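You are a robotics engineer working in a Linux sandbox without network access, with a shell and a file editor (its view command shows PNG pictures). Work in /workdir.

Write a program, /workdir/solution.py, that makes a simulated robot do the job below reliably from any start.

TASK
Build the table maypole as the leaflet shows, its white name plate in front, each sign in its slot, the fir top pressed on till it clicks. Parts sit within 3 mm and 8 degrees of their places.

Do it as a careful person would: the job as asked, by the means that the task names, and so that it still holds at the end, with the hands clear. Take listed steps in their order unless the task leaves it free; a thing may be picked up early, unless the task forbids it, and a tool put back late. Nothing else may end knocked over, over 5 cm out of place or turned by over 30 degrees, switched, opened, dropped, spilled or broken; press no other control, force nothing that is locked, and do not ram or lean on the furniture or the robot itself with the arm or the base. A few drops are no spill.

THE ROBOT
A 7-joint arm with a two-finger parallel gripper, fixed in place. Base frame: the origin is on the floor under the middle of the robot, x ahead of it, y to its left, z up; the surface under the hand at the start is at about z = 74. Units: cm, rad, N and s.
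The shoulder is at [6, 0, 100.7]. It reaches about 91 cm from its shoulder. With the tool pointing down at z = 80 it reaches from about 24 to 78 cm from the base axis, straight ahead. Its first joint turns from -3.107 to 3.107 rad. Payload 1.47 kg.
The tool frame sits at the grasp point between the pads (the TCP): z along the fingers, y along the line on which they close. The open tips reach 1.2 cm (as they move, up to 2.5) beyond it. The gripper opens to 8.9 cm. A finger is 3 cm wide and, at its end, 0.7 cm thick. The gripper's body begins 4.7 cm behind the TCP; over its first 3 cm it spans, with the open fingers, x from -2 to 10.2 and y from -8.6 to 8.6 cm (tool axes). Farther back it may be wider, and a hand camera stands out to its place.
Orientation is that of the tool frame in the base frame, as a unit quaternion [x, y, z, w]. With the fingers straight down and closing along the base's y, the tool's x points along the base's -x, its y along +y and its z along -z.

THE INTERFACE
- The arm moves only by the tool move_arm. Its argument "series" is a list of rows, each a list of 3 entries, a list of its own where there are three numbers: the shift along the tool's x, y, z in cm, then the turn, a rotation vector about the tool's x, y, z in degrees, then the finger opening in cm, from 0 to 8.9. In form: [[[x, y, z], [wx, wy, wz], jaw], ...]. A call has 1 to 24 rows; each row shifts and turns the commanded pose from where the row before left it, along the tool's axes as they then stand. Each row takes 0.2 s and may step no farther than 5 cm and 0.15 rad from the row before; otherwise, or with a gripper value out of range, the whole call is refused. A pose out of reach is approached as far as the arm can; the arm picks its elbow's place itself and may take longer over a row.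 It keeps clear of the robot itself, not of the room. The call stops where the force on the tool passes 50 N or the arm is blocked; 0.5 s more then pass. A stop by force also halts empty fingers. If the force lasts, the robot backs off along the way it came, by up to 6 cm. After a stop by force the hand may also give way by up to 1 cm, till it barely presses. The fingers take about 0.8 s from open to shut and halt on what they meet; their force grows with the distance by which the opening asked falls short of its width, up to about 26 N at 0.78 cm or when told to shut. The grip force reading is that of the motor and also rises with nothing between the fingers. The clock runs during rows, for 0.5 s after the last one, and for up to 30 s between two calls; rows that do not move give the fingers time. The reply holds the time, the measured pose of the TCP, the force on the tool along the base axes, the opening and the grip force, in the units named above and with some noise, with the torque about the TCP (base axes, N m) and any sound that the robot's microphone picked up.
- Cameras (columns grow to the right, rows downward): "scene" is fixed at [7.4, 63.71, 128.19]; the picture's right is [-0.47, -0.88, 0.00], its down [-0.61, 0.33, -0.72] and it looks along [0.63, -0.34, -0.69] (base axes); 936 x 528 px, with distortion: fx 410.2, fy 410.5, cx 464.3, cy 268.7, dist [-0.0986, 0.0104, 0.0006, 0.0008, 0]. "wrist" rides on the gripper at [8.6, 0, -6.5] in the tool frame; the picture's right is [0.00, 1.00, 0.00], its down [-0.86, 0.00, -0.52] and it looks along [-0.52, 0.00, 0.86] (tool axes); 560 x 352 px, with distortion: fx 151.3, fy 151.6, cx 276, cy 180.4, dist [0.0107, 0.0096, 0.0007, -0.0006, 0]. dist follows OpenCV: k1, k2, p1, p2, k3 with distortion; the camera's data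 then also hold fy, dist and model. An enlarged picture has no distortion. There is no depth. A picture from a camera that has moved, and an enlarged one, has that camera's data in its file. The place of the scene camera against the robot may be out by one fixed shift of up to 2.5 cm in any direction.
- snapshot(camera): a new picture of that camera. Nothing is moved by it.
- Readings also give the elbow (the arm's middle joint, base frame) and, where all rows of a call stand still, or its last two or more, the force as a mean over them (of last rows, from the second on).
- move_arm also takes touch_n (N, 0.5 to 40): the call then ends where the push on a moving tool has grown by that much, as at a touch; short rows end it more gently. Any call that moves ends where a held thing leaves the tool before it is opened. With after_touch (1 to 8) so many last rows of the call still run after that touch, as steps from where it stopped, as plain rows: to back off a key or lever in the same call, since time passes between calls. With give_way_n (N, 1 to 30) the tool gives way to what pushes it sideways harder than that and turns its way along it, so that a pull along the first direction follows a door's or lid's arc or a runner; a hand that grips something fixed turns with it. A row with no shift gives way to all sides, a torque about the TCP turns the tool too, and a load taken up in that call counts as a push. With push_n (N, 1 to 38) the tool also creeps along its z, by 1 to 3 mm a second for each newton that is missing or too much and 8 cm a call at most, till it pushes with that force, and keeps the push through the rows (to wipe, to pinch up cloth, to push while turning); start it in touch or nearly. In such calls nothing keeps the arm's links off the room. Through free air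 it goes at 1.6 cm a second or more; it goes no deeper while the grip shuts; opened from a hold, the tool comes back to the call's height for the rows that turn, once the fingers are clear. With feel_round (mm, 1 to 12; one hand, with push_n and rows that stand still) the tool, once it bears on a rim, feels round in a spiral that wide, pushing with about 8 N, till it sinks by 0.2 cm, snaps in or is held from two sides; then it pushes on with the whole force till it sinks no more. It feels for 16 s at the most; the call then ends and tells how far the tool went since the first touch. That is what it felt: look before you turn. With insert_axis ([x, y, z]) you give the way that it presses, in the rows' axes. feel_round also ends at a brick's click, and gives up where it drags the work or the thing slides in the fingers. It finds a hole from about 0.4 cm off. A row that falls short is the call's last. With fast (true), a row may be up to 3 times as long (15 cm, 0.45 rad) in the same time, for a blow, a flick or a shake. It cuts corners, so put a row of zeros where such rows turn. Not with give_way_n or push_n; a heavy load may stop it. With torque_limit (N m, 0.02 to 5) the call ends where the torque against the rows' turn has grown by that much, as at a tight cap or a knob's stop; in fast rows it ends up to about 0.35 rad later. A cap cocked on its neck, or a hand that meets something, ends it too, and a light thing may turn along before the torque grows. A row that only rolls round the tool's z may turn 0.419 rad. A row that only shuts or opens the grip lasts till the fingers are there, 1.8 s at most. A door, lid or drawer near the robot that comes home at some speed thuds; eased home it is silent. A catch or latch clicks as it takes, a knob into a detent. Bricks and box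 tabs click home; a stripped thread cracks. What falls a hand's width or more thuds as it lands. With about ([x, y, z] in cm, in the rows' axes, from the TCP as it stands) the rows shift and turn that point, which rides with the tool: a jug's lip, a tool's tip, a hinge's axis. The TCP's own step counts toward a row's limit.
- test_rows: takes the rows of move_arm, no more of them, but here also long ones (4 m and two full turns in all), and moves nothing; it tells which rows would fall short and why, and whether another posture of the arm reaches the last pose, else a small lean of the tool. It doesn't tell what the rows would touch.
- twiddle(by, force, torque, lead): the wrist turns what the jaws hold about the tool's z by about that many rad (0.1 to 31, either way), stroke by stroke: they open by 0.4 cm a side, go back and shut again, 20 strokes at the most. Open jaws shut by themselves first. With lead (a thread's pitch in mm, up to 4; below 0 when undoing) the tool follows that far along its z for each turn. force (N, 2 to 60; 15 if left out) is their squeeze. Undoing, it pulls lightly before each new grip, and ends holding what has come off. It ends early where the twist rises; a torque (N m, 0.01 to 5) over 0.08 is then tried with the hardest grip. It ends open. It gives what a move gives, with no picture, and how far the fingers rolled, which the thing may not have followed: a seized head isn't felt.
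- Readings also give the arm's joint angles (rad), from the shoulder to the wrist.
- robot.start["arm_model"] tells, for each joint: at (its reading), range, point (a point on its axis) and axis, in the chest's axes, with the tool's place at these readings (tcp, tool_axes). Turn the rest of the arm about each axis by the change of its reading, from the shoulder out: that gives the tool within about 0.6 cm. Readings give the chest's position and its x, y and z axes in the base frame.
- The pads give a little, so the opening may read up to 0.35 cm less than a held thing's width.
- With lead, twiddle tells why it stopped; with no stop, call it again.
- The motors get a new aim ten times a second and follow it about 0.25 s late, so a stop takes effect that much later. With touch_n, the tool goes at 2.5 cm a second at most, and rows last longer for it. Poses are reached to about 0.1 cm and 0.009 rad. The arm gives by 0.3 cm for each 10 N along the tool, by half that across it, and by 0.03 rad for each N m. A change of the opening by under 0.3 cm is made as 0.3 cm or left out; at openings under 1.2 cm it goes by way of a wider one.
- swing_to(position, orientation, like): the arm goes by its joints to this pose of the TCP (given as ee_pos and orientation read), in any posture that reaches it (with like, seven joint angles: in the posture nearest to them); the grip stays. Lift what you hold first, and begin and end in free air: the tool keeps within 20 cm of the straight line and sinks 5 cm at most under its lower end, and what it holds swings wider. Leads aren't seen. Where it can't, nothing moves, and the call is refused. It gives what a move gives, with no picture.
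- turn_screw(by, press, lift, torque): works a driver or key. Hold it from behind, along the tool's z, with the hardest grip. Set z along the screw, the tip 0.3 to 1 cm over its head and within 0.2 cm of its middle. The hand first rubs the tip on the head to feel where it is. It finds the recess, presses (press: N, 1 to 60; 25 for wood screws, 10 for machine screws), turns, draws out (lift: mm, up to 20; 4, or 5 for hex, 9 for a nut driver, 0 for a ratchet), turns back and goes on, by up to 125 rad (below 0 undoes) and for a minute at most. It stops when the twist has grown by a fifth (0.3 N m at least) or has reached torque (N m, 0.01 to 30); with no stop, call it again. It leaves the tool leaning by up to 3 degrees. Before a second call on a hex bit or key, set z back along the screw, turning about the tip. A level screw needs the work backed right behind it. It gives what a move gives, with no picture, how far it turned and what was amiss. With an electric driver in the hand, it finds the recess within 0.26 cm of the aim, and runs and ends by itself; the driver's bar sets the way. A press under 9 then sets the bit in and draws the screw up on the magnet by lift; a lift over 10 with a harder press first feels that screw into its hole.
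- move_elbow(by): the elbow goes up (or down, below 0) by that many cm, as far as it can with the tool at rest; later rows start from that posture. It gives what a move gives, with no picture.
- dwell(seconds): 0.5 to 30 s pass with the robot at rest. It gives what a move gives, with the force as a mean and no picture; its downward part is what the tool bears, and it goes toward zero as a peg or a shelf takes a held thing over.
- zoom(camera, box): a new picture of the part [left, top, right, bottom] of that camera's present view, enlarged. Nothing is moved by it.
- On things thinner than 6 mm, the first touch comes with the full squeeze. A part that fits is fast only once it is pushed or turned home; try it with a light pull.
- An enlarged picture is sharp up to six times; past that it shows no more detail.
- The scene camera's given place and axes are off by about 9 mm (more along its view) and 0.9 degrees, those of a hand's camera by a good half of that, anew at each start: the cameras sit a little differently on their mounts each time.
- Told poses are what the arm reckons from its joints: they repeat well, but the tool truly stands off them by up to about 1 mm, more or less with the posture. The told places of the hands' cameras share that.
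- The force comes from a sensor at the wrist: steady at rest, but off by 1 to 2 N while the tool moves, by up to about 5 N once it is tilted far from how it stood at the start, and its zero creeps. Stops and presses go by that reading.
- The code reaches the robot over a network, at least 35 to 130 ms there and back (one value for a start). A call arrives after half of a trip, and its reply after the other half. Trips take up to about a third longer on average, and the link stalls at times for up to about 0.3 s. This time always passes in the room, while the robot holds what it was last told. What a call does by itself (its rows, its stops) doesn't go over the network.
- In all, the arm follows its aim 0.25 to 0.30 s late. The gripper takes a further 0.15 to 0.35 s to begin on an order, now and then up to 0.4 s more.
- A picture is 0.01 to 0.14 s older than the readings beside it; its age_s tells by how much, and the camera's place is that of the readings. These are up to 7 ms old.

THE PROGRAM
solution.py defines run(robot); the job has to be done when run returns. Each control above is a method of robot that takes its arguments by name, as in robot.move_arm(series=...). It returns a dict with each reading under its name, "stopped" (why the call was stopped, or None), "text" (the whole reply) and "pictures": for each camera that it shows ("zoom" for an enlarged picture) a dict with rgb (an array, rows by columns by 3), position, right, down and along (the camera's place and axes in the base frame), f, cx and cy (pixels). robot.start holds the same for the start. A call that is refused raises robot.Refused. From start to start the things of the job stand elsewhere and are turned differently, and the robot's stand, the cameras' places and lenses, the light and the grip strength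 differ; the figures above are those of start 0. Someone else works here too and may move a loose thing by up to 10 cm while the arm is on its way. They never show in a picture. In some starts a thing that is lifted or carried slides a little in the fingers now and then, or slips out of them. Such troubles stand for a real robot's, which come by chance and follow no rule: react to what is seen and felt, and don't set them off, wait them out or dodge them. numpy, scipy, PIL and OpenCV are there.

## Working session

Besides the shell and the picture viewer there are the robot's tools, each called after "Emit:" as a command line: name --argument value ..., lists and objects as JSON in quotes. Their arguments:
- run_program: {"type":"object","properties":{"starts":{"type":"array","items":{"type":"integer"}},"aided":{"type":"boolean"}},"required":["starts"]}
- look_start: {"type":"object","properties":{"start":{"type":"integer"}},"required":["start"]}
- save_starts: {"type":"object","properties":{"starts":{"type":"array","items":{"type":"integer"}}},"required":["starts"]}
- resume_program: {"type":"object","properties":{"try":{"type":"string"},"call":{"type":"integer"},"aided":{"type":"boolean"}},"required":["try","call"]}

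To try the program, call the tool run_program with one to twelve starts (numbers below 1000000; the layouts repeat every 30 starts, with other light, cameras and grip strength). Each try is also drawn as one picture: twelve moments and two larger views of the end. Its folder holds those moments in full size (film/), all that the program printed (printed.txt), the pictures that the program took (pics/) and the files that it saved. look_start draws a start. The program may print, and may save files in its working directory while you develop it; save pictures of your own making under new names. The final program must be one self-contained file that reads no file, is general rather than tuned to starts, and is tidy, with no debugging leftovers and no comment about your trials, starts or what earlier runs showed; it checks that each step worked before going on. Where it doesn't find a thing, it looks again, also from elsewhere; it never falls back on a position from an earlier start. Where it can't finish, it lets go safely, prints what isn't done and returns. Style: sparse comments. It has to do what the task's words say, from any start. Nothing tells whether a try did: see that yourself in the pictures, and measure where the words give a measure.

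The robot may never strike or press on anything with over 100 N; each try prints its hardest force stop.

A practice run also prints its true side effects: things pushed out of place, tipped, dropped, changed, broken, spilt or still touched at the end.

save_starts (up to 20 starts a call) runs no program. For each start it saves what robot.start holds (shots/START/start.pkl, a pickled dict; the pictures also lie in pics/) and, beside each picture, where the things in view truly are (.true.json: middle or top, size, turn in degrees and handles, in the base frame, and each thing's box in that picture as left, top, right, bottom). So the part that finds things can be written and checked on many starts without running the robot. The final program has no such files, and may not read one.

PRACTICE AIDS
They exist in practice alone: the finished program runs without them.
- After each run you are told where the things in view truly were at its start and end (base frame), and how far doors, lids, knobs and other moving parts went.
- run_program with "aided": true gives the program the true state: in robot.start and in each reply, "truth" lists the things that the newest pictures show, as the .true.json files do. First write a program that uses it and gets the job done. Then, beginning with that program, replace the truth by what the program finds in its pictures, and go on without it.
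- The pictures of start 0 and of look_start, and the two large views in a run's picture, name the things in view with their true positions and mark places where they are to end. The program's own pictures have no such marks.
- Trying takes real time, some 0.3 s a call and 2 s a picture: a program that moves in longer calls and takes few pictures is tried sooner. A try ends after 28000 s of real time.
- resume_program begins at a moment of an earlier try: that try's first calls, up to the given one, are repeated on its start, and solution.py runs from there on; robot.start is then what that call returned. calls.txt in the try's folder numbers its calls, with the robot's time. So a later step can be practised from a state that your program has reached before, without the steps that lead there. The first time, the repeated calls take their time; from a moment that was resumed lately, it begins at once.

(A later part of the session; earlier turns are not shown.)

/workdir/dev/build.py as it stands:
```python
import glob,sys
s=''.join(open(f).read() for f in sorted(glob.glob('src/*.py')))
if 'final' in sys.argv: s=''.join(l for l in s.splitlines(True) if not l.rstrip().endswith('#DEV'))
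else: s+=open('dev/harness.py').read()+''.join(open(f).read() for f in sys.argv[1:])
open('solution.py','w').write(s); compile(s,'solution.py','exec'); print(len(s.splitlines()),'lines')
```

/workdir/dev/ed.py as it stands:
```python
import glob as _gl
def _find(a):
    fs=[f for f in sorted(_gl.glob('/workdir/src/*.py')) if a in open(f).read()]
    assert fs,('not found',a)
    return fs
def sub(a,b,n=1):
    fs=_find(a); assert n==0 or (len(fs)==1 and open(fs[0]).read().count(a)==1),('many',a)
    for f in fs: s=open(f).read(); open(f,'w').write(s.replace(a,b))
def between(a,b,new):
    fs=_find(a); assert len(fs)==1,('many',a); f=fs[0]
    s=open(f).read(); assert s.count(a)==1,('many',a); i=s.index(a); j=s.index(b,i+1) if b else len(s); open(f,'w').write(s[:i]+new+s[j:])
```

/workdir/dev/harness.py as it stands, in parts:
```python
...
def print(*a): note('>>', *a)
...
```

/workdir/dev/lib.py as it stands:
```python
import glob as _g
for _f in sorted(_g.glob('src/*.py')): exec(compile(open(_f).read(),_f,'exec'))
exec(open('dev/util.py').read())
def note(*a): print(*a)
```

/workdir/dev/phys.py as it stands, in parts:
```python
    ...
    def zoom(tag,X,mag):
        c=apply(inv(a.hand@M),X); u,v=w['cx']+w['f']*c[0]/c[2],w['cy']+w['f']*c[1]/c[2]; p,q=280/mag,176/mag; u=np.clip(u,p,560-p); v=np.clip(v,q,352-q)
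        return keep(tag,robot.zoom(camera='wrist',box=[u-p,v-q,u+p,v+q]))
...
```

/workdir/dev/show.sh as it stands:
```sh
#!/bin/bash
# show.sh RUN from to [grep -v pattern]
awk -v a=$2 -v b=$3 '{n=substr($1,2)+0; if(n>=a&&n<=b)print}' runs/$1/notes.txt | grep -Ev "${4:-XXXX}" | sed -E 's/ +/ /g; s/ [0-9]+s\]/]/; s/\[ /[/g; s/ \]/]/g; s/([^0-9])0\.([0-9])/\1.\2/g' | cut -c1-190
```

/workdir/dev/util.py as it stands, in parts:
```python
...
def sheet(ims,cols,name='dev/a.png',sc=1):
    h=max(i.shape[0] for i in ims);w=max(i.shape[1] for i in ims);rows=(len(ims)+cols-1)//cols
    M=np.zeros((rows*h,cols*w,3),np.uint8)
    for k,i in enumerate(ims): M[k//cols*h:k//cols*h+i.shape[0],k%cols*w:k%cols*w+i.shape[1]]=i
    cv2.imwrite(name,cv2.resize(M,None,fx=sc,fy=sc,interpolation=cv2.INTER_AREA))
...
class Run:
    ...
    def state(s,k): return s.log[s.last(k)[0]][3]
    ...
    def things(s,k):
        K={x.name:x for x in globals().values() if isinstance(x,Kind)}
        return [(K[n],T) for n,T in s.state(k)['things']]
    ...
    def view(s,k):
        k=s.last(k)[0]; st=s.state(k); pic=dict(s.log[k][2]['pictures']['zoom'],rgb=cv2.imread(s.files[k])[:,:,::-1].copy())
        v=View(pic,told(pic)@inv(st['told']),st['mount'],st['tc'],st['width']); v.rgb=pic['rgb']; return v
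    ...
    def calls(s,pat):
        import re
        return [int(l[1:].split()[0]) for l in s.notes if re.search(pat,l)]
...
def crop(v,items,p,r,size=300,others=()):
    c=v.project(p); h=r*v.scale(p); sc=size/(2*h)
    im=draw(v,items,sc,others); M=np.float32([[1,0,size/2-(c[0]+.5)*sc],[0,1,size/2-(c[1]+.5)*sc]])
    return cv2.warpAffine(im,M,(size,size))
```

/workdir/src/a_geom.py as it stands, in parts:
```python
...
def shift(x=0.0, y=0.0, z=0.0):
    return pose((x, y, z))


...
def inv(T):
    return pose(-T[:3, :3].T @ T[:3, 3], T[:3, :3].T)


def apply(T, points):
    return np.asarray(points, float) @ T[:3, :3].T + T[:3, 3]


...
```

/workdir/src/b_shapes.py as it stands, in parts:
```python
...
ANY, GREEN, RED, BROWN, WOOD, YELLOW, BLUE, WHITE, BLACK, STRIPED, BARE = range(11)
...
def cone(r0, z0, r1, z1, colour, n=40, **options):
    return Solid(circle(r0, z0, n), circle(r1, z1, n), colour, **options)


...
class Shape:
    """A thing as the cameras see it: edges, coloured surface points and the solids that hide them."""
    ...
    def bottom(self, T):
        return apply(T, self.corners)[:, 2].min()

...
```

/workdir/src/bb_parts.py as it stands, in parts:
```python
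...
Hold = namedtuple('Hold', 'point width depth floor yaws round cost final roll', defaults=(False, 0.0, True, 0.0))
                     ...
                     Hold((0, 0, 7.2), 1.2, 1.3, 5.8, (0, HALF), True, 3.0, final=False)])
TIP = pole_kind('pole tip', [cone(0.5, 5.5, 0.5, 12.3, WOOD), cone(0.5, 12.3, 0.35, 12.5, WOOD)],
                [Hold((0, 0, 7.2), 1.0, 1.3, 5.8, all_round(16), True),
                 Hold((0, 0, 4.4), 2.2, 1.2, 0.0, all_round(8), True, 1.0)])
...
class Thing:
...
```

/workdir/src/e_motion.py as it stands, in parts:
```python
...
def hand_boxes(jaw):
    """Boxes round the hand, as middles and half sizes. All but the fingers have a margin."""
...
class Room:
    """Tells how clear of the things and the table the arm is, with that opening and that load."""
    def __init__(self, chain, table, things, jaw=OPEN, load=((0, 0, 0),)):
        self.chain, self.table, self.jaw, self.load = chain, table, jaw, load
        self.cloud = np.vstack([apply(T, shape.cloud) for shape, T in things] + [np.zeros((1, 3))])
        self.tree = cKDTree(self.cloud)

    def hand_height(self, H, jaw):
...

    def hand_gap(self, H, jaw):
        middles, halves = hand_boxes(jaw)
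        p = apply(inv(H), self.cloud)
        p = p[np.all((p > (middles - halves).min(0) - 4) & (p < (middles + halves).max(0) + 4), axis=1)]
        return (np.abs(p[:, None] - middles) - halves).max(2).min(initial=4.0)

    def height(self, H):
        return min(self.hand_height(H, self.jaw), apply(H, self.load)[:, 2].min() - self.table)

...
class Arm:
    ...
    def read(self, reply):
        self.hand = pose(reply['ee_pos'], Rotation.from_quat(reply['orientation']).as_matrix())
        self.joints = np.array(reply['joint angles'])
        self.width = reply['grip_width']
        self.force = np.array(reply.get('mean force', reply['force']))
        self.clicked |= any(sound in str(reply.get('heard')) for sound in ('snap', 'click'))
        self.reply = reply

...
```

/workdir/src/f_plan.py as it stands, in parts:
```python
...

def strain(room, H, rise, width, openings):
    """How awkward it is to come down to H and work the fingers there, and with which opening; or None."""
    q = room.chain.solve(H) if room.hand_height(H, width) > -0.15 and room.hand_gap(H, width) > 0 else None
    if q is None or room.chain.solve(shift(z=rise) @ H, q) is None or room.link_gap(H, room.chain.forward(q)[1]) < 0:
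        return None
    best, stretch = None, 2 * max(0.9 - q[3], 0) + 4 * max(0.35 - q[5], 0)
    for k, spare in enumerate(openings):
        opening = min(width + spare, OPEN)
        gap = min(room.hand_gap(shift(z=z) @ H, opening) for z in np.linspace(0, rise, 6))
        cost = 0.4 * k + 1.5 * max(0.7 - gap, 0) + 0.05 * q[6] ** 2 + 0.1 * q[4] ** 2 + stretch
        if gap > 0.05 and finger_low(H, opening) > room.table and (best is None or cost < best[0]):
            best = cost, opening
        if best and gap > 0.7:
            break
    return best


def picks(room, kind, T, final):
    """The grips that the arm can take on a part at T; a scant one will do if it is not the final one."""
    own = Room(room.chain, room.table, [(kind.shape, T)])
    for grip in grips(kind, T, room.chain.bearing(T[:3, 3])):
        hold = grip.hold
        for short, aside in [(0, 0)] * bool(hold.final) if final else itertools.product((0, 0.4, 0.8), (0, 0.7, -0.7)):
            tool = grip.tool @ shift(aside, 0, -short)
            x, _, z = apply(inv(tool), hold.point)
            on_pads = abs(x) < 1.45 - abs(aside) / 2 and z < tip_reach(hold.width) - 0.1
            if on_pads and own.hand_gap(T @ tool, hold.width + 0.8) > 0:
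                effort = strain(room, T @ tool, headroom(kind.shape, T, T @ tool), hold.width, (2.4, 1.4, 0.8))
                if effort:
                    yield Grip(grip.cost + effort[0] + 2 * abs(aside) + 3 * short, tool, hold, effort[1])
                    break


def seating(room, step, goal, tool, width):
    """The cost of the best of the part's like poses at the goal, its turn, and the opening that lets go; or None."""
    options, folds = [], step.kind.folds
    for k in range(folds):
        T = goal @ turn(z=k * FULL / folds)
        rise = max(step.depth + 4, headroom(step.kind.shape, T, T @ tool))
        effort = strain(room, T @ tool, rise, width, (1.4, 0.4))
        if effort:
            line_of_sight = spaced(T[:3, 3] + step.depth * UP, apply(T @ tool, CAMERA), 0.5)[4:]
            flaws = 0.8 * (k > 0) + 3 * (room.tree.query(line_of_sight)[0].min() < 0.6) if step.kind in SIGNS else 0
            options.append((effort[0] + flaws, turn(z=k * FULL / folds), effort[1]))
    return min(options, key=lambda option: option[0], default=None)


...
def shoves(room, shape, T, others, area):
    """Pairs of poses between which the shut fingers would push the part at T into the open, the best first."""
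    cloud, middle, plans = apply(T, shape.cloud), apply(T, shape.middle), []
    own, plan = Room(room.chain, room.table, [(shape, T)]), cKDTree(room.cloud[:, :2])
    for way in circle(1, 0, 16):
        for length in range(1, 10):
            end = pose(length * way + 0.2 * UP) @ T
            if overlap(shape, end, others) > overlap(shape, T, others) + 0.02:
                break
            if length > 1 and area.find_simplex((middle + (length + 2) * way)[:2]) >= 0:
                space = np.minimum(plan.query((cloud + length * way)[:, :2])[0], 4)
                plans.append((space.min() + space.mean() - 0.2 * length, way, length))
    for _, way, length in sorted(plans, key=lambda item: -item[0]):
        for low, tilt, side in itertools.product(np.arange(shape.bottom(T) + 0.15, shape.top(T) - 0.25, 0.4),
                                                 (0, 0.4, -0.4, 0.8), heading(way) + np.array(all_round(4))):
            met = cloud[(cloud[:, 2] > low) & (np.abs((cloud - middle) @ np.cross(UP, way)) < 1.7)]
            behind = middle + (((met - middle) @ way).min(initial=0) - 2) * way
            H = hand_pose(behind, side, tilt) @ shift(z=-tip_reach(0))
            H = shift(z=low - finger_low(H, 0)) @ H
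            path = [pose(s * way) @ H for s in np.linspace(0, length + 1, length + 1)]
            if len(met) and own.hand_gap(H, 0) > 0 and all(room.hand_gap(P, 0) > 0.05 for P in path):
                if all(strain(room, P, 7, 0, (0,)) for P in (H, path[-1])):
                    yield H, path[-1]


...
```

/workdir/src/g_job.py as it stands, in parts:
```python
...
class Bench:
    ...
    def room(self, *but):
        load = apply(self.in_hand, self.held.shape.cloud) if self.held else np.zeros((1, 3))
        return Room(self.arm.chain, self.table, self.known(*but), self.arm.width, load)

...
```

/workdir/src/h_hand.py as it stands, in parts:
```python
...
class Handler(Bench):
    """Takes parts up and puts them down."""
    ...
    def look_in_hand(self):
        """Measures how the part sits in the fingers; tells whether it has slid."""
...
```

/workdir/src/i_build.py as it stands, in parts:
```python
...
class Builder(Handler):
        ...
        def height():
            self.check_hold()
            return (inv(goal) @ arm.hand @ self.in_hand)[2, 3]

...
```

```bash
cd /workdir && grep -H "in hand" runs/01[7-9]*/notes.txt | python3 -c "
import sys,re,numpy as np
n=0
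for l in sys.stdin:
    n+=1
    d=np.array(re.findall(r'\(([^)]*)\)',l)[-1].replace('|',' ').split(),float)
    if np.linalg.norm(d[:3])>0.13 or np.abs(d[3:]).max()>0.9:
        l=re.sub(r'\s+',' ',l).replace('runs/','').replace('/notes.txt:','').replace('in hand','').replace('_start','.'); l=re.sub(r' \d+s\]',']',l); l=re.sub(r'(\D)0\.',r'\1.',l); l=re.sub(r' \[[^]]*\] lean',' lean',l); print(l)
print(n)
"; grep -h calib runs/01[7-9]*/notes.txt | cut -c1-120
```

```text
017.2[386]  short cross arm .90 lean 0 yaw 135.3 err [-.01 .15 .08] yaw 135.0 tilt 0 SLID [.9 .87 .82] (.00 .00 .20|-.0 .2 .0) 
017.3[694]  fir top .72 lean 112 yaw -153.8 err [ .1 .03 -.05] yaw 9.0 tilt 112 SLID [.67 .66 .72] (-.13 .09 .21|-.1 1.3 .0) 
017.3[788]  fir top .80 lean 1 yaw -59.5 err [-.05 -.03 .04] yaw 127.0 tilt 1 SLID [.3 .8 .77] (-.26 -.01 -.09|.0 .6 -.0) 
017.4[768]  fir top .64 lean 113 yaw -112.8 err [.03 .11 . ] yaw 23.0 tilt 112 SLID [.62 .62 .64] (-.06 .03 .21|.2 .7 -.1) 
017.7[280]  green fir sign .77 lean 0 yaw -45.1 err [ .01 -. -. ] yaw -45.0 tilt 0 SLID [.71 .77] (-.00 .01 .29|-.0 -.1 -.0) 
017.7[290]  green fir sign .78 lean 1 yaw -45.1 err [ .03 -.01 .04] yaw -45.0 tilt 1 SLID [.72 .78] (.00 -.00 .31|-.0 -.1 -.0) 
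017.7[379]  short cross arm .88 lean 0 yaw 134.9 err [-.07 .05 .02] yaw 135.0 tilt 0 [.88 .84 .79] (.02 -.01 .19|.0 .3 .1) 
018.10[253]  blue stein sign .73 lean 0 yaw -43.5 err [ .03 .05 -.17] yaw -43.0 tilt 0 [.68 .73] (.01 -.00 .18|.0 .1 -.0) 
018.12[191]  white heart sign .69 lean 0 yaw -44.7 err [.06 . .04] yaw -44.0 tilt 0 SLID [.69 .66 .61] (.02 .01 .20|.0 -.1 .1) 
018.13[529]  pole tip .65 lean 0 yaw -122.2 err [.15 .08 .19] yaw -31.0 tilt 0 SLID [.64 .56 .65] (.24 .06 -.13|.0 -.4 .0) 
018.13[695]  fir top .57 lean 112 yaw 95.0 err [ .05 -.05 -.06] yaw -39.0 tilt 112 SLID [.53 .52 .57] (-.15 .10 .15|.1 -2.0 .2) 
018.16[79]  pole section .79 lean 1 yaw -135.2 err [.05 .2 .16] yaw -136.0 tilt 1 SLID [.79 .76 .71] (.03 .01 .20|-.0 .2 -.0) 
018.16[531]  pole tip .63 lean 0 yaw -33.8 err [.03 .18 .18] yaw -34.0 tilt 0 SLID [.51 .63 .56] (.08 -.01 -.19|-.0 -.0 -.0) 
018.16[627]  small wreath .67 lean 0 yaw 135.4 err [.05 .1 .21] yaw 135.0 tilt 0 SLID [.67 .62 .67] (.22 .00 -.17|-.2 -.2 -.1) 
018.9[80]  pole section .69 lean 2 yaw 45.2 err [ .03 -.05 .02] yaw 45.0 tilt 2 SLID [.63 .59 .69] (-.05 .00 .22|-.1 -1.5 -.0) 
019.15[576]  pole tip .79 lean 0 yaw -45.2 err [ .06 -.06 -.15] yaw -21.0 tilt 0 SLID [.78 .79 .76] (-.00 .02 -.22|-.0 .1 .0) 
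019.17[249]  blue stein sign .74 lean 0 yaw -44.2 err [ .09 -.07 -.01] yaw -44.0 tilt 0 SLID [.61 .74] (.00 .00 .55|-.0 .1 .0) 
019.17[519]  pole tip .78 lean 1 yaw -134.5 err [ .05 -.02 .13] yaw -98.0 tilt 1 SLID [.77 .75 .78] (.12 -.01 -.43|-.1 .7 -.0) 
019.18[438]  short cross arm .84 lean 0 yaw 135.0 err [ .03 -.05 -.05] yaw -45.0 tilt 0 SLID [.79 .84 .79] (-.01 .00 .28|-.0 .0 -.0) 
019.18[565]  pole tip .56 lean 0 yaw -62.6 err [.04 .05 .07] yaw -62.0 tilt 0 [.52 .56 .49] (-.00 -.01 -.15|.0 -.1 .0) 
019.18[729]  fir top .69 lean 112 yaw -168.2 err [-. -.11 -.07] yaw 9.0 tilt 113 SLID [.64 .6 .68] (-.13 -.00 .18|.4 1.2 -.1) 
019.19[362]  pole section .60 lean 1 yaw 137.4 err [-.26 .1 -.07] yaw 149.0 tilt 1 SLID [.25 .59 .24] (.41 .03 .81|.5 -.4 -.1) 
019.21[378]  short cross arm .61 lean 2 yaw 6.0 err [ .03 .16 -.05] yaw 5.0 tilt 2 [.59 .53 .61] (.01 .03 -.04|-.4 1.7 -1.0) 
019.23[717]  fir top .68 lean 112 yaw 163.8 err [ .06 -.07 -. ] yaw 19.0 tilt 112 SLID [.56 .59 .68] (-.07 .04 .29|.1 1.6 -.0) 
019.6[561]  pole tip .70 lean 2 yaw -89.9 err [-.13 .07 .32] yaw -90.0 tilt 0 SLID [.64 .69 .7 ] (.14 .07 -.33|.0 -2.1 .0) 
661
[24 34s] calib [ 0.93  0.22 -0.47] [-0.6  0.4 -0.2] [30.38 38.9  73.94] 0.27305694611696046
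[26 38s] calib [-0.54 -0.02  1.01] [-0.68 -0.25 -0.28] [41.06 42.52 73.98] 0.22760018079176797
[24 32s] calib [0.12 0.61 0.44] [ 0.09 -0.22 -0.47] [37.44 38.92 73.94] 0.22526493211484178
[24 32s] calib [-0.71 -0.28  0.26] [ 0.2   0.18 -0.44] [33.95 42.45 74.04] 0.24163589434770333
[24 34s] calib [ 0.57 -0.23 -0.08] [-0.19  0.26 -0.52] [30.35 46.01 74.02] 0.2430572710176917
[24 32s] calib [ 0.57 -0.02 -0.36] [0.14 0.31 0.02] [40.97 42.42 74.01] 0.19899049601151722
[24 31s] calib [0.13 0.02 0.06] [-0.16  0.72 -0.17] [40.97 35.37 73.79] 0.25127064440920854
[24 30s] calib [-0.51 -0.12  0.46] [ 0.2  -0.17  0.19] [33.94 35.35 73.99] 0.26262319168595033
[26 34s] calib [-0.12 -0.2  -0.04] [-0.54 -0.23 -0.43] [37.53 52.97 73.97] 0.29658452409164177
[26 35s] calib [0.11 0.17 0.23] [-0.32  0.09 -0.12] [37.5  46.16 74.04] 0.2487701376286785
[24 33s] calib [0.09 0.58 0.4 ] [ 0.16 -0.21 -0.31] [37.44 38.92 73.97] 0.2544761710209876
[26 34s] calib [-1.03 -0.09  1.19] [-0.47  0.13 -0.5 ] [49.02 36.11 74.03] 0.2773645991787755
[24 30s] calib [ 0.03  0.34 -0.57] [-0.49  0.4  -0.51] [49.01 25.96 73.99] 0.246578499228201
[24 31s] calib [ 0.19 -0.3  -0.51] [-0.44  0.09 -0.27] [37.47 38.89 73.98] 0.17850231938086236
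[24 35s] calib [-0.72 -0.1  -0.2 ] [-0.44  0.38 -0.27] [26.98 42.48 73.96] 0.19949948347374832
[24 33s] calib [-0.52  0.04 -0.32] [ 0.09  0.67 -0.7 ] [30.38 45.94 74.03] 0.19797845622341148
[24 30s] calib [ 0.32 -0.18 -1.09] [0.46 0.   0.18] [37.52 38.84 73.99] 0.2736822404152225
[24 30s] calib [ 0.73  0.45 -1.33] [-0.57  0.05 -0.36] [30.4  45.96 73.88] 0.24889038875268535
[26 35s] calib [ 0.41  0.14 -0.37] [-0.48  0.73 -0.11] [44.51 38.86 74.04] 0.21175876008161168
[26 34s] calib [ 0.29  0.08 -0.36] [-0.41  1.28 -0.73] [41.1  42.53 73.92] 0.22799619907210716
[24 33s] calib [ 0.01 -0.15 -0.38] [ 0.06 -0.06 -0.15] [33.93 42.38 73.99] 0.21647954193992452
[26 36s] calib [-1.04 -0.1   1.19] [-0.44  0.14 -0.49] [49.01 36.12 74.02] 0.2859187935190725
```

```bash
cd /workdir && cat > /tmp/a.py <<'E'
exec(open('dev/lib.py').read())
R=Run('019_start6'); S=Shape(TIP.shape.solids); ims=[]
for k,j in ((561,561),(561,572),(572,561),(572,572)):
    v=R.view(k); T=v.hand@R.state(j)['in_hand']; ims.append(crop(v,[(S,T)],apply(T,(0,0,8)),3.6,420))
sheet(ims,4)
E
python3 /tmp/a.py
```

```text
(no output)
```

View /workdir/dev/a.png

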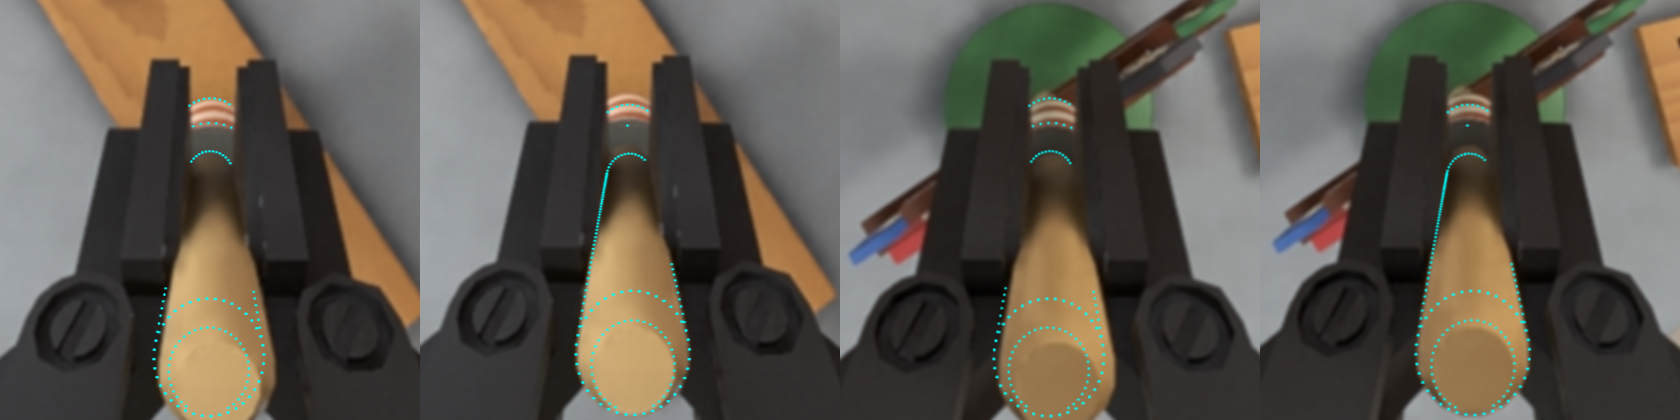

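```bash
cd /workdir && grep -n -B1 -A2 "^ *352 " runs/019_start19/calls.txt; cat > solution.py <<'E'
import numpy as np
from scipy.spatial.transform import Rotation
def run(robot):
    o=robot.move_arm(series=[[[0,0,0],[0,0,0],4.6]])
    R=Rotation.from_quat(o['orientation']).as_matrix()
    d=R.T@(np.array([20.69,52.55,79.67])-o['ee_pos'])/17
    for k in range(17):
        o=robot.move_arm(series=[[list(d/2),[0,0,0],4.6]]*2)
        print(o['ee_pos'],o['force'],o['torque'],[(t['centre'],t['yaw'],t['tilt']) for t in o['truth'] if t['name'][:4] in('long','blue')])
        if k in (8,12,14): robot.zoom(camera='scene',box=[368,200,568,320])
E
```

```text
351-351 499.8 s move_arm
352:352 499.8 s zoom
353-353 503.8 s move_arm
354-354 504.6 s move_arm
```

Emit:
resume_program --try "019_start19" --call 351 --aided true

```text
start 19: the program ran to its end; ended at 518 s after 21 calls; force stops 0; side effects: none; picture: runs/020_start19/film.png
truly, at the start (base frame, cm): striped pole section middle [28.1, 71.6, 78.2], turned -70.0 degrees; long cross arm middle [23.0, 34.4, 74.6], turned 144.0 degrees; striped pole section middle [20.7, 52.5, 78.2], turned 152.0 degrees; short cross arm middle [7.1, 53.6, 74.6], turned -60.0 degrees; striped pole tip middle [19.7, 69.1, 81.4], turned -47.0 degrees; blue stein sign middle [51.4, 25.6, 77.0], turned -45.0 degrees; yellow skep sign middle [42.1, 25.9, 77.0], turned -45.0 degrees; white heart sign middle [56.3, 20.8, 77.0], turned -45.0 degrees; green fir sign middle [51.7, 16.3, 77.0], turned -45.0 degrees; red bell sign middle [46.9, 21.1, 77.0], turned -45.0 degrees; black flower sign middle [46.6, 30.4, 77.0], turned -45.0 degrees; large wreath middle [53.5, 46.7, 75.4], turned -139.0 degrees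; small wreath middle [35.7, 18.7, 75.4], turned 11.0 degrees; little fir top middle [63.1, 30.1, 75.3], turned -85.0 degrees; maypole foot middle [30.4, 46.0, 76.1], turned -45.0 degrees; sign holder middle [49.2, 23.4, 74.8], turned -45.0 degrees
truly, at the end (base frame, cm): striped pole section middle [30.5, 45.8, 80.6], turned -135.0 degrees; long cross arm middle [30.5, 45.8, 82.5], turned 135.0 degrees; striped pole section middle [20.7, 52.5, 78.2], turned 152.0 degrees; short cross arm middle [7.1, 53.6, 74.6], turned -60.0 degrees; striped pole tip middle [19.7, 69.1, 81.4], turned -47.0 degrees; blue stein sign middle [24.8, 51.5, 84.9], turned -45.0 degrees; yellow skep sign middle [27.6, 48.9, 84.8], turned -45.0 degrees; white heart sign middle [33.8, 42.5, 84.5], turned -45.0 degrees; green fir sign middle [36.0, 39.5, 76.5], turned 129.0 degrees; red bell sign middle [47.0, 21.0, 77.0], turned -45.0 degrees; black flower sign middle [46.6, 30.4, 77.0], turned -45.0 degrees; large wreath middle [53.5, 46.7, 75.4], turned -139.0 degrees; small wreath middle [35.7, 18.7, 75.4], turned 11.0 degrees; little fir top middle [63.1, 30.1, 75.3], turned -85.0 degrees; maypole foot middle [30.5, 45.8, 76.1], turned -45.0 degrees; peg board middle [19.7, 69.1, 75.2], turned -47.0 degrees
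[20.76, 52.45, 87.61] [0.5, -0.2, 0.4] [0.05, 0.08, 0.0] [([30.5, 45.9, 82.5], 135.0, 0), ([24.0, 52.3, 84.5], -44.0, 0)]
[20.75, 52.46, 87.17] [0.2, -0.2, 0.5] [0.05, 0.05, 0.0] [([30.5, 45.9, 82.5], 135.0, 0), ([24.0, 52.3, 84.5], -44.0, 0)]
[20.77, 52.46, 86.62] [-0.3, 0.3, 0.3] [-0.03, -0.01, 0.0] [([30.5, 45.9, 82.5], 135.0, 0), ([24.0, 52.3, 84.5], -44.0, 0)]
[20.76, 52.49, 86.13] [0.3, -0.2, 0.4] [0.04, 0.04, 0.01] [([30.5, 45.9, 82.5], 135.0, 0), ([24.0, 52.3, 84.5], -44.0, 0)]
[20.74, 52.5, 85.62] [-0.2, -0.2, 0.5] [0.04, -0.01, 0.02] [([30.5, 45.9, 82.5], 135.0, 0), ([24.0, 52.3, 84.5], -44.0, 0)]
[20.73, 52.48, 85.11] [0.2, 0.2, 0.3] [-0.01, 0.03, -0.01] [([30.5, 45.9, 82.5], 135.0, 0), ([24.0, 52.3, 84.5], -44.0, 0)]
[20.69, 52.51, 84.65] [-0.1, 0.1, 0.6] [0.02, 0.0, 0.0] [([30.4, 45.9, 82.5], 135.0, 2), ([24.0, 52.4, 84.2], -44.0, 2)]
[20.7, 52.46, 84.15] [-0.1, -0.2, 0.4] [0.06, 0.0, 0.01] [([30.3, 46.1, 82.6], 135.0, 5), ([23.8, 52.6, 83.8], -44.0, 5)]
[20.65, 52.51, 83.64] [-0.3, 0.7, 1.2] [0.01, 0.01, 0.01] [([30.2, 46.3, 82.6], 135.0, 8), ([23.6, 52.8, 83.3], -44.0, 8)]
[20.69, 52.47, 83.15] [0.0, 0.3, 1.5] [0.05, 0.04, 0.02] [([30.2, 46.3, 82.7], 135.0, 11), ([23.6, 52.8, 82.9], -44.0, 11)]
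[20.63, 52.55, 82.66] [-0.6, 0.6, 2.2] [0.16, 0.04, 0.07] [([30.2, 46.4, 82.8], 136.0, 14), ([23.5, 52.9, 82.6], -44.0, 14)]
[20.68, 52.47, 82.15] [-0.1, 0.3, 1.3] [-0.01, 0.03, -0.01] [([30.1, 46.4, 82.8], 136.0, 17), ([23.5, 52.8, 82.2], -44.0, 17)]
[20.53, 52.54, 81.71] [-1.1, 0.7, 3.9] [0.3, -0.04, 0.14] [([30.0, 46.4, 82.8], 136.0, 19), ([23.4, 52.8, 81.9], -44.0, 19)]
[20.54, 52.58, 81.24] [-1.3, 1.7, 4.7] [0.3, -0.01, 0.14] [([30.0, 46.6, 82.9], 137.0, 22), ([23.4, 52.9, 81.5], -43.0, 22)]
[20.63, 52.46, 80.65] [0.2, 0.2, 0.8] [0.0, 0.05, -0.01] [([30.5, 45.8, 82.5], 135.0, 1), ([24.7, 51.5, 84.9], -45.0, 24)]
[20.63, 52.51, 80.13] [0.1, 0.1, 0.4] [0.01, 0.02, 0.0] [([30.5, 45.8, 82.5], 135.0, 0), ([24.8, 51.5, 84.9], -45.0, 25)]
[20.61, 52.5, 79.67] [0.3, -0.1, 0.5] [0.03, 0.05, 0.0] [([30.5, 45.8, 82.5], 135.0, 0), ([24.8, 51.5, 84.9], -45.0, 25)]
```

```bash
cd /workdir && for r in 019_start21 019_start18 019_start15; do grep -E "wreath|twist|TOUCH" runs/$r/notes.txt | grep -E "inspect|in hand|twist|TOUCH" | sed -E 's/ +/ /g; s/\[[^]]*\] lean/lean/; s/err \[[^]]*\]//; s/(free|\[0).*//' | cut -c1-90; done; dev/show.sh 019_start21 528 580 'take' | cut -c1-140; dev/show.sh 019_start23 88 115 'take' | cut -c1-140
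```

```text
[129 185s] twist 1.3
[220 294s] twist 0.8
[262 348s] twist -1.0
[350 464s] twist 1.3
[478 624s] twist 1.3
[537 698s] TOUCH UP (np.float64(-9.2), 0, 0.7)
[548 714s] twist -3.9
[562 735s] TOUCH UP (np.float64(-4.799999999999999), 0, 0.7)
[573 752s] twist 4.0
[589 775s] inspect large wreath 0.65 lean 0 yaw 21.8  yaw -69.0 tilt 0 0.65 
[610 798s] in hand large wreath 0.57 lean 0 yaw 21.7  yaw -75.0 tilt 1 
[617 807s] in hand large wreath 0.59 lean 0 yaw 45.5  yaw -51.0 tilt 1 
[633 835s] inspect large wreath 0.65 lean 0 yaw 39.6  yaw -51.0 tilt 0 0.64 
[633 835s] TOUCH UP (0, 0, 2.4)
[651 854s] twist 6.3
[658 864s] inspect large wreath 0.67 lean 0 yaw 45.4  yaw -45.0 tilt 0 0.67 
[664 873s] inspect small wreath 0.60 lean 0 yaw 7.4  yaw -83.0 tilt 0 0.60 
[679 889s] in hand small wreath 0.61 lean 0 yaw 7.9  yaw -83.0 tilt 1 
[686 899s] in hand small wreath 0.72 lean 0 yaw 45.7  yaw -45.0 tilt 1 
[698 920s] inspect small wreath 0.62 lean 0 yaw 30.4  yaw -60.0 tilt 0 0.62 
[698 920s] TOUCH UP (0, 0, 2.4)
[709 933s] twist 15.1
[717 943s] inspect small wreath 0.61 lean 0 yaw 43.8  yaw -47.0 tilt 0 0.59 
[228 312s] twist 1.4
[536 704s] twist 1.9
[603 796s] inspect large wreath 0.73 lean 0 yaw -5.7  yaw 84.0 tilt 0 0.73 
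[618 812s] in hand large wreath 0.67 lean 0 yaw -5.8  yaw 84.0 tilt 0 
[626 822s] in hand large wreath 0.69 lean 1 yaw 45.1  yaw 135.0 tilt 1 
[640 849s] inspect large wreath 0.71 lean 0 yaw 38.7  yaw 129.0 tilt 0 0.71 
[640 849s] TOUCH UP (0, 0, 2.4)
[654 865s] twist 6.4
[661 874s] inspect large wreath 0.70 lean 0 yaw 45.2  yaw 135.0 tilt 0 0.70 
[667 880s] inspect small wreath 0.71 lean 0 yaw 67.9  yaw -22.0 tilt 0 0.71 
[687 901s] in hand small wreath 0.67 lean 0 yaw 68.0  yaw -22.0 tilt 0 
[694 911s] in hand small wreath 0.71 lean 1 yaw 134.8  yaw 45.0 tilt 1 
[708 935s] inspect small wreath 0.71 lean 0 yaw 135.0  yaw 45.0 tilt 0 0.71 
[310 431s] twist 0.9
[663 882s] inspect large wreath 0.75 lean 0 yaw 50.8  yaw -129.0 tilt 0 0.75 
[680 900s] in hand large wreath 0.70 lean 0 yaw 51.0  yaw -129.0 tilt 0 
[688 910s] in hand large wreath 0.73 lean 1 yaw 45.2  yaw -135.0 tilt 1 
[702 937s] inspect large wreath 0.66 lean 0 yaw 44.1  yaw -136.0 tilt 0 0.65 
[709 946s] inspect small wreath 0.61 lean 0 yaw 46.9  yaw -133.0 tilt 0 0.60 
[720 959s] in hand small wreath 0.67 lean 0 yaw 47.4  yaw -132.0 tilt 0 
[728 971s] in hand small wreath 0.71 lean 1 yaw 135.4  yaw -44.0 tilt 1 
[746 998s] inspect small wreath 0.64 lean 0 yaw 143.6  yaw -36.0 tilt 0 0.63 
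[746 998s] TOUCH UP (0, 0, 2.4)
[753 1007s] twist -8.8
[760 1015s] inspect small wreath 0.61 lean 0 yaw 134.7  yaw -45.0 tilt 0 0.60 
[532] inspect pole tip .78 [41.21 42.48 96.28] lean 0 yaw -77.0 err [.21 .08 .28] yaw -44.0 tilt 0 .75 free (-.06 .02 -.15|.5 .8 32.6)
[532] off seat [.11 .04 .18] .1 skew 32.6
[537] inspect long cross arm .72 [41.13 42.48 82.55] lean 0 yaw 139.8 err [.13 .08 .05] yaw -41.0 tilt 0 .72 free (-.01 .00 .00|1.0 -.8 -.0)
[537] TOUCH UP (np.float64(-9.2), 0, .7)
[548] twist -3.9
[557] inspect long cross arm .79 [41.03 42.64 82.51] lean 0 yaw 135.9 err [.03 .24 .01] yaw -45.0 tilt 0 .79 free (.01 -.01 .00|-.3 .6 .0)
[562] inspect short cross arm .82 [41.07 42.54 89.14] lean 0 yaw -48.5 err [.17 .14 -.06] yaw -49.0 tilt 0 .82 free (-.00 -.00 .00|.5 -.4 -.
[562] TOUCH UP (np.float64(-4.799999999999999), 0, .7)
[573] twist 4.0
[88] down [.05 -.04 .01] [-.3 -.2 2.4]
[94] inspect pole section .51 [33.88 42.42 80.57] lean 0 yaw 39.4 err [-.02 -.08 -.03] yaw 45.0 tilt 0 .50 free (.01 -.00 .03|.4 .0 4.3)
[94] off seat [-.05 -.02 -.07] .0 skew 5.8
[94] TOUCH UP (0, 0, 7.2)
[111] twist 5.8
```

```bash
cd /workdir && python3 - <<'E'
exec(open('dev/ed.py').read())
# berth
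sub("""        self.tree = cKDTree(self.cloud)
""","""        self.tree, self.tall = cKDTree(self.cloud), self.cloud[:, 2] > table + 6.5
""")
between("    def hand_gap(self, H, jaw):","    def height(self, H):",'''    def hand_gap(self, H, jaw, rise=0.0, berth=0.0):
        """The hand's gap, at H and up to rise above it. Tall things tip over unfelt, so they may get a berth."""
        middles, halves = hand_boxes(jaw)
        low, high = (middles - halves).min(0) - 4, (middles + halves).max(0) + 4
        p, way = apply(inv(H), self.cloud), rise * H[2, :3]
        near = np.all((p > np.minimum(low, low + way)) & (p < np.maximum(high, high + way)), axis=1)
        p, spare, gap = p[near], berth * self.tall[near], 4.0
        for z in np.arange(0, rise + 0.2, 0.4):
            gaps = (np.abs(p[:, None] - z * H[2, :3] - middles) - halves).max(2).min(1) - spare
            gap = gaps.min(initial=gap)
            if gap < 0:
                break
            p, spare = p[gaps < gap + rise - z], spare[gaps < gap + rise - z]
        return gap

''')
sub("def strain(room, H, rise, width, openings):","def strain(room, H, rise, width, openings, berth=0.8):")
sub("gap = min(room.hand_gap(shift(z=z) @ H, opening) for z in np.linspace(0, rise, 6))","gap = room.hand_gap(H, opening, rise, berth)")
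sub("""    own = Room(room.chain, room.table, [(kind.shape, T)])
    for grip""","""    own, berth = Room(room.chain, room.table, [(kind.shape, T)]), 0.8 * (kind.shape.bottom(T) < room.table + 6)
    for grip""")
sub("hold.width, (2.4, 1.4, 0.8))","hold.width, (2.4, 1.4, 0.8), berth)")
sub("width, (1.4, 0.4))","width, (1.4, 0.4), 0)")
sub("all(room.hand_gap(P, 0) > 0.05 for P in path)","all(room.hand_gap(P, 0, berth=0.8) > 0.05 for P in path)")
sub("[cone(0.5, 5.5, 0.5, 12.3, WOOD), cone(0.5, 12.3, 0.35, 12.5, WOOD)]","[cone(0.5, 5.5, 0.5, 12.3, WOOD, weight=0.5), cone(0.5, 12.3, 0.35, 12.5, WOOD, weight=0.2)]")
E
python3 dev/build.py; time python3 dev/plan_all.py 4 6 7 14
cat > dev/t_inhand.py <<'E'
exec(open('dev/lib.py').read())
import types,re
def report(tag,thing,score,*m): OUT.append(' '.join(map(str,('%.2f'%score,)+m)))
pat=sys.argv[1]
for d in sorted(glob.glob('runs/'+sys.argv[2])):
    R=Run(d[5:])
    for k in R.calls('in hand '+pat)[:int(sys.argv[3])]:
        OUT=[]; st=R.state(k); v=R.view(k); b=Handler.__new__(Handler); b.held=Thing(R.things(k)[st['held']][0]); b.hold=Hold(*st['hold']); b.in_hand=st['in_hand']
        b.arm=types.SimpleNamespace(width=st['width'],hand=v.hand); b.eyes=types.SimpleNamespace(shoot=lambda *a:v)
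        try: b.look_in_hand()
        except Trouble as e: OUT.append(str(e))
        print(d[5:].replace('_start','.'),k,OUT[0],'bottom',np.round((v.hand@b.in_hand-v.hand@st['in_hand'])[:3,3],2))
E
python3 dev/t_inhand.py "pole tip" "01[7-9]*" 1 | sed -E 's/ +/ /g; s/([^0-9])0\.([0-9])/\1.\2/g'
```

```text
1995 lines
4 0.0 0.3 1.2 0.0 1.0 1.1 0.0 NONE(11 picks) 0.0 0.0 0.4 0.8 0.0 ly
6 NONE(3 picks) 1.2 0.1 0.0 0.9 1.8 0.1 0.5 0.1 1.7 2.2 0.0 0.0 0.0
7 1.4 0.3 NONE(5 picks) 0.0 1.0 1.1 0.0 1.4 0.0 0.0 0.4 3.2 0.1 0.4
14 1.4 0.3 0.4 0.0 1.7 1.0 0.1 NONE(0 picks) 0.0 3.2 0.0 0.5 0.1 0.0
017.14 619 .74 [.74 .703 .633] (-.00 .04 -.03|-.1 -.1 -.0) bottom [ .04 -.03 .03]
017.2 515 .72 [.719 .686 .633] (.00 .03 -.02|-.0 .0 -.0) bottom [ .03 -.01 .02]
017.3 527 .68 [.679 .639 .598] (.00 .05 .01|-.0 .1 -.0) bottom [ .04 -.02 -.01]
017.4 598 .66 [.663 .623 .57 ] (-.00 .01 -.02|-.0 -.1 -.0) bottom [-0. -.02 .02]
017.5 545 .73 [.727 .663 .63 ] (-.00 .04 -.02|-.0 -.0 -.0) bottom [ .05 -0. .02]
017.7 507 .68 [.683 .644 .599] (.00 .01 -.00|-.0 .0 -.0) bottom [.02 0. 0. ]
018.12 525 .68 [.68 .624 .559] (.00 .01 .00|-.0 .1 -.0) bottom [ .02 0. -0. ]
018.13 529 .65 SLID [.605 .551 .628] (.21 .05 -.10|.0 -.3 .0) bottom [.06 .06 .21]
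018.16 531 .62 SLID [.606 .618 .607] (.08 -.01 -.19|-.0 -.0 -.0) bottom [-0. -0. .21]
018.8 528 .65 [.603 .575 .64 ] (.02 .07 -.09|.0 -.4 .0) bottom [ .02 -.08 .1 ]
018.9 602 .69 [.695 .603 .566] (-.00 .01 -.01|-.0 .0 .0) bottom [ .01 -0. .01]
019.15 533 .75 [.749 .707 .669] (-.00 .02 -.02|.0 -.1 -.0) bottom [ .01 -.02 .02]
019.17 511 .78 [.78 .745 .7 ] (.00 .00 .00|-.0 .1 .0) bottom [ .01 .01 -0. ]
019.18 565 .57 [.561 .571 .502] (-.00 -.02 -.15|.0 -.1 .0) bottom [-.02 0. .15]
019.19 779 .60 [.597 .563 .5 ] (-.00 -.01 -.01|.0 -.0 .0) bottom [-.01 -0. .01]
019.20 661 .73 [.732 .698 .654] (-.00 .01 .01|-.0 -.0 -.0) bottom [ .01 -.01 -.01]
019.21 506 .70 [.703 .68 .635] (-.00 .03 -.01|.0 -.0 .0) bottom [ .02 -.02 .01]
019.23 585 .68 [.675 .603 .541] (-.00 .01 -.01|-.0 .0 .0) bottom [ .01 -0. .01]
019.6 561 .72 SLID [.672 .717 .704] (.13 .06 -.16|.0 -.1 .0) bottom [ .04 -.04 .21]
real	0m21.853s
user	0m21.518s
sys	0m0.213s
```

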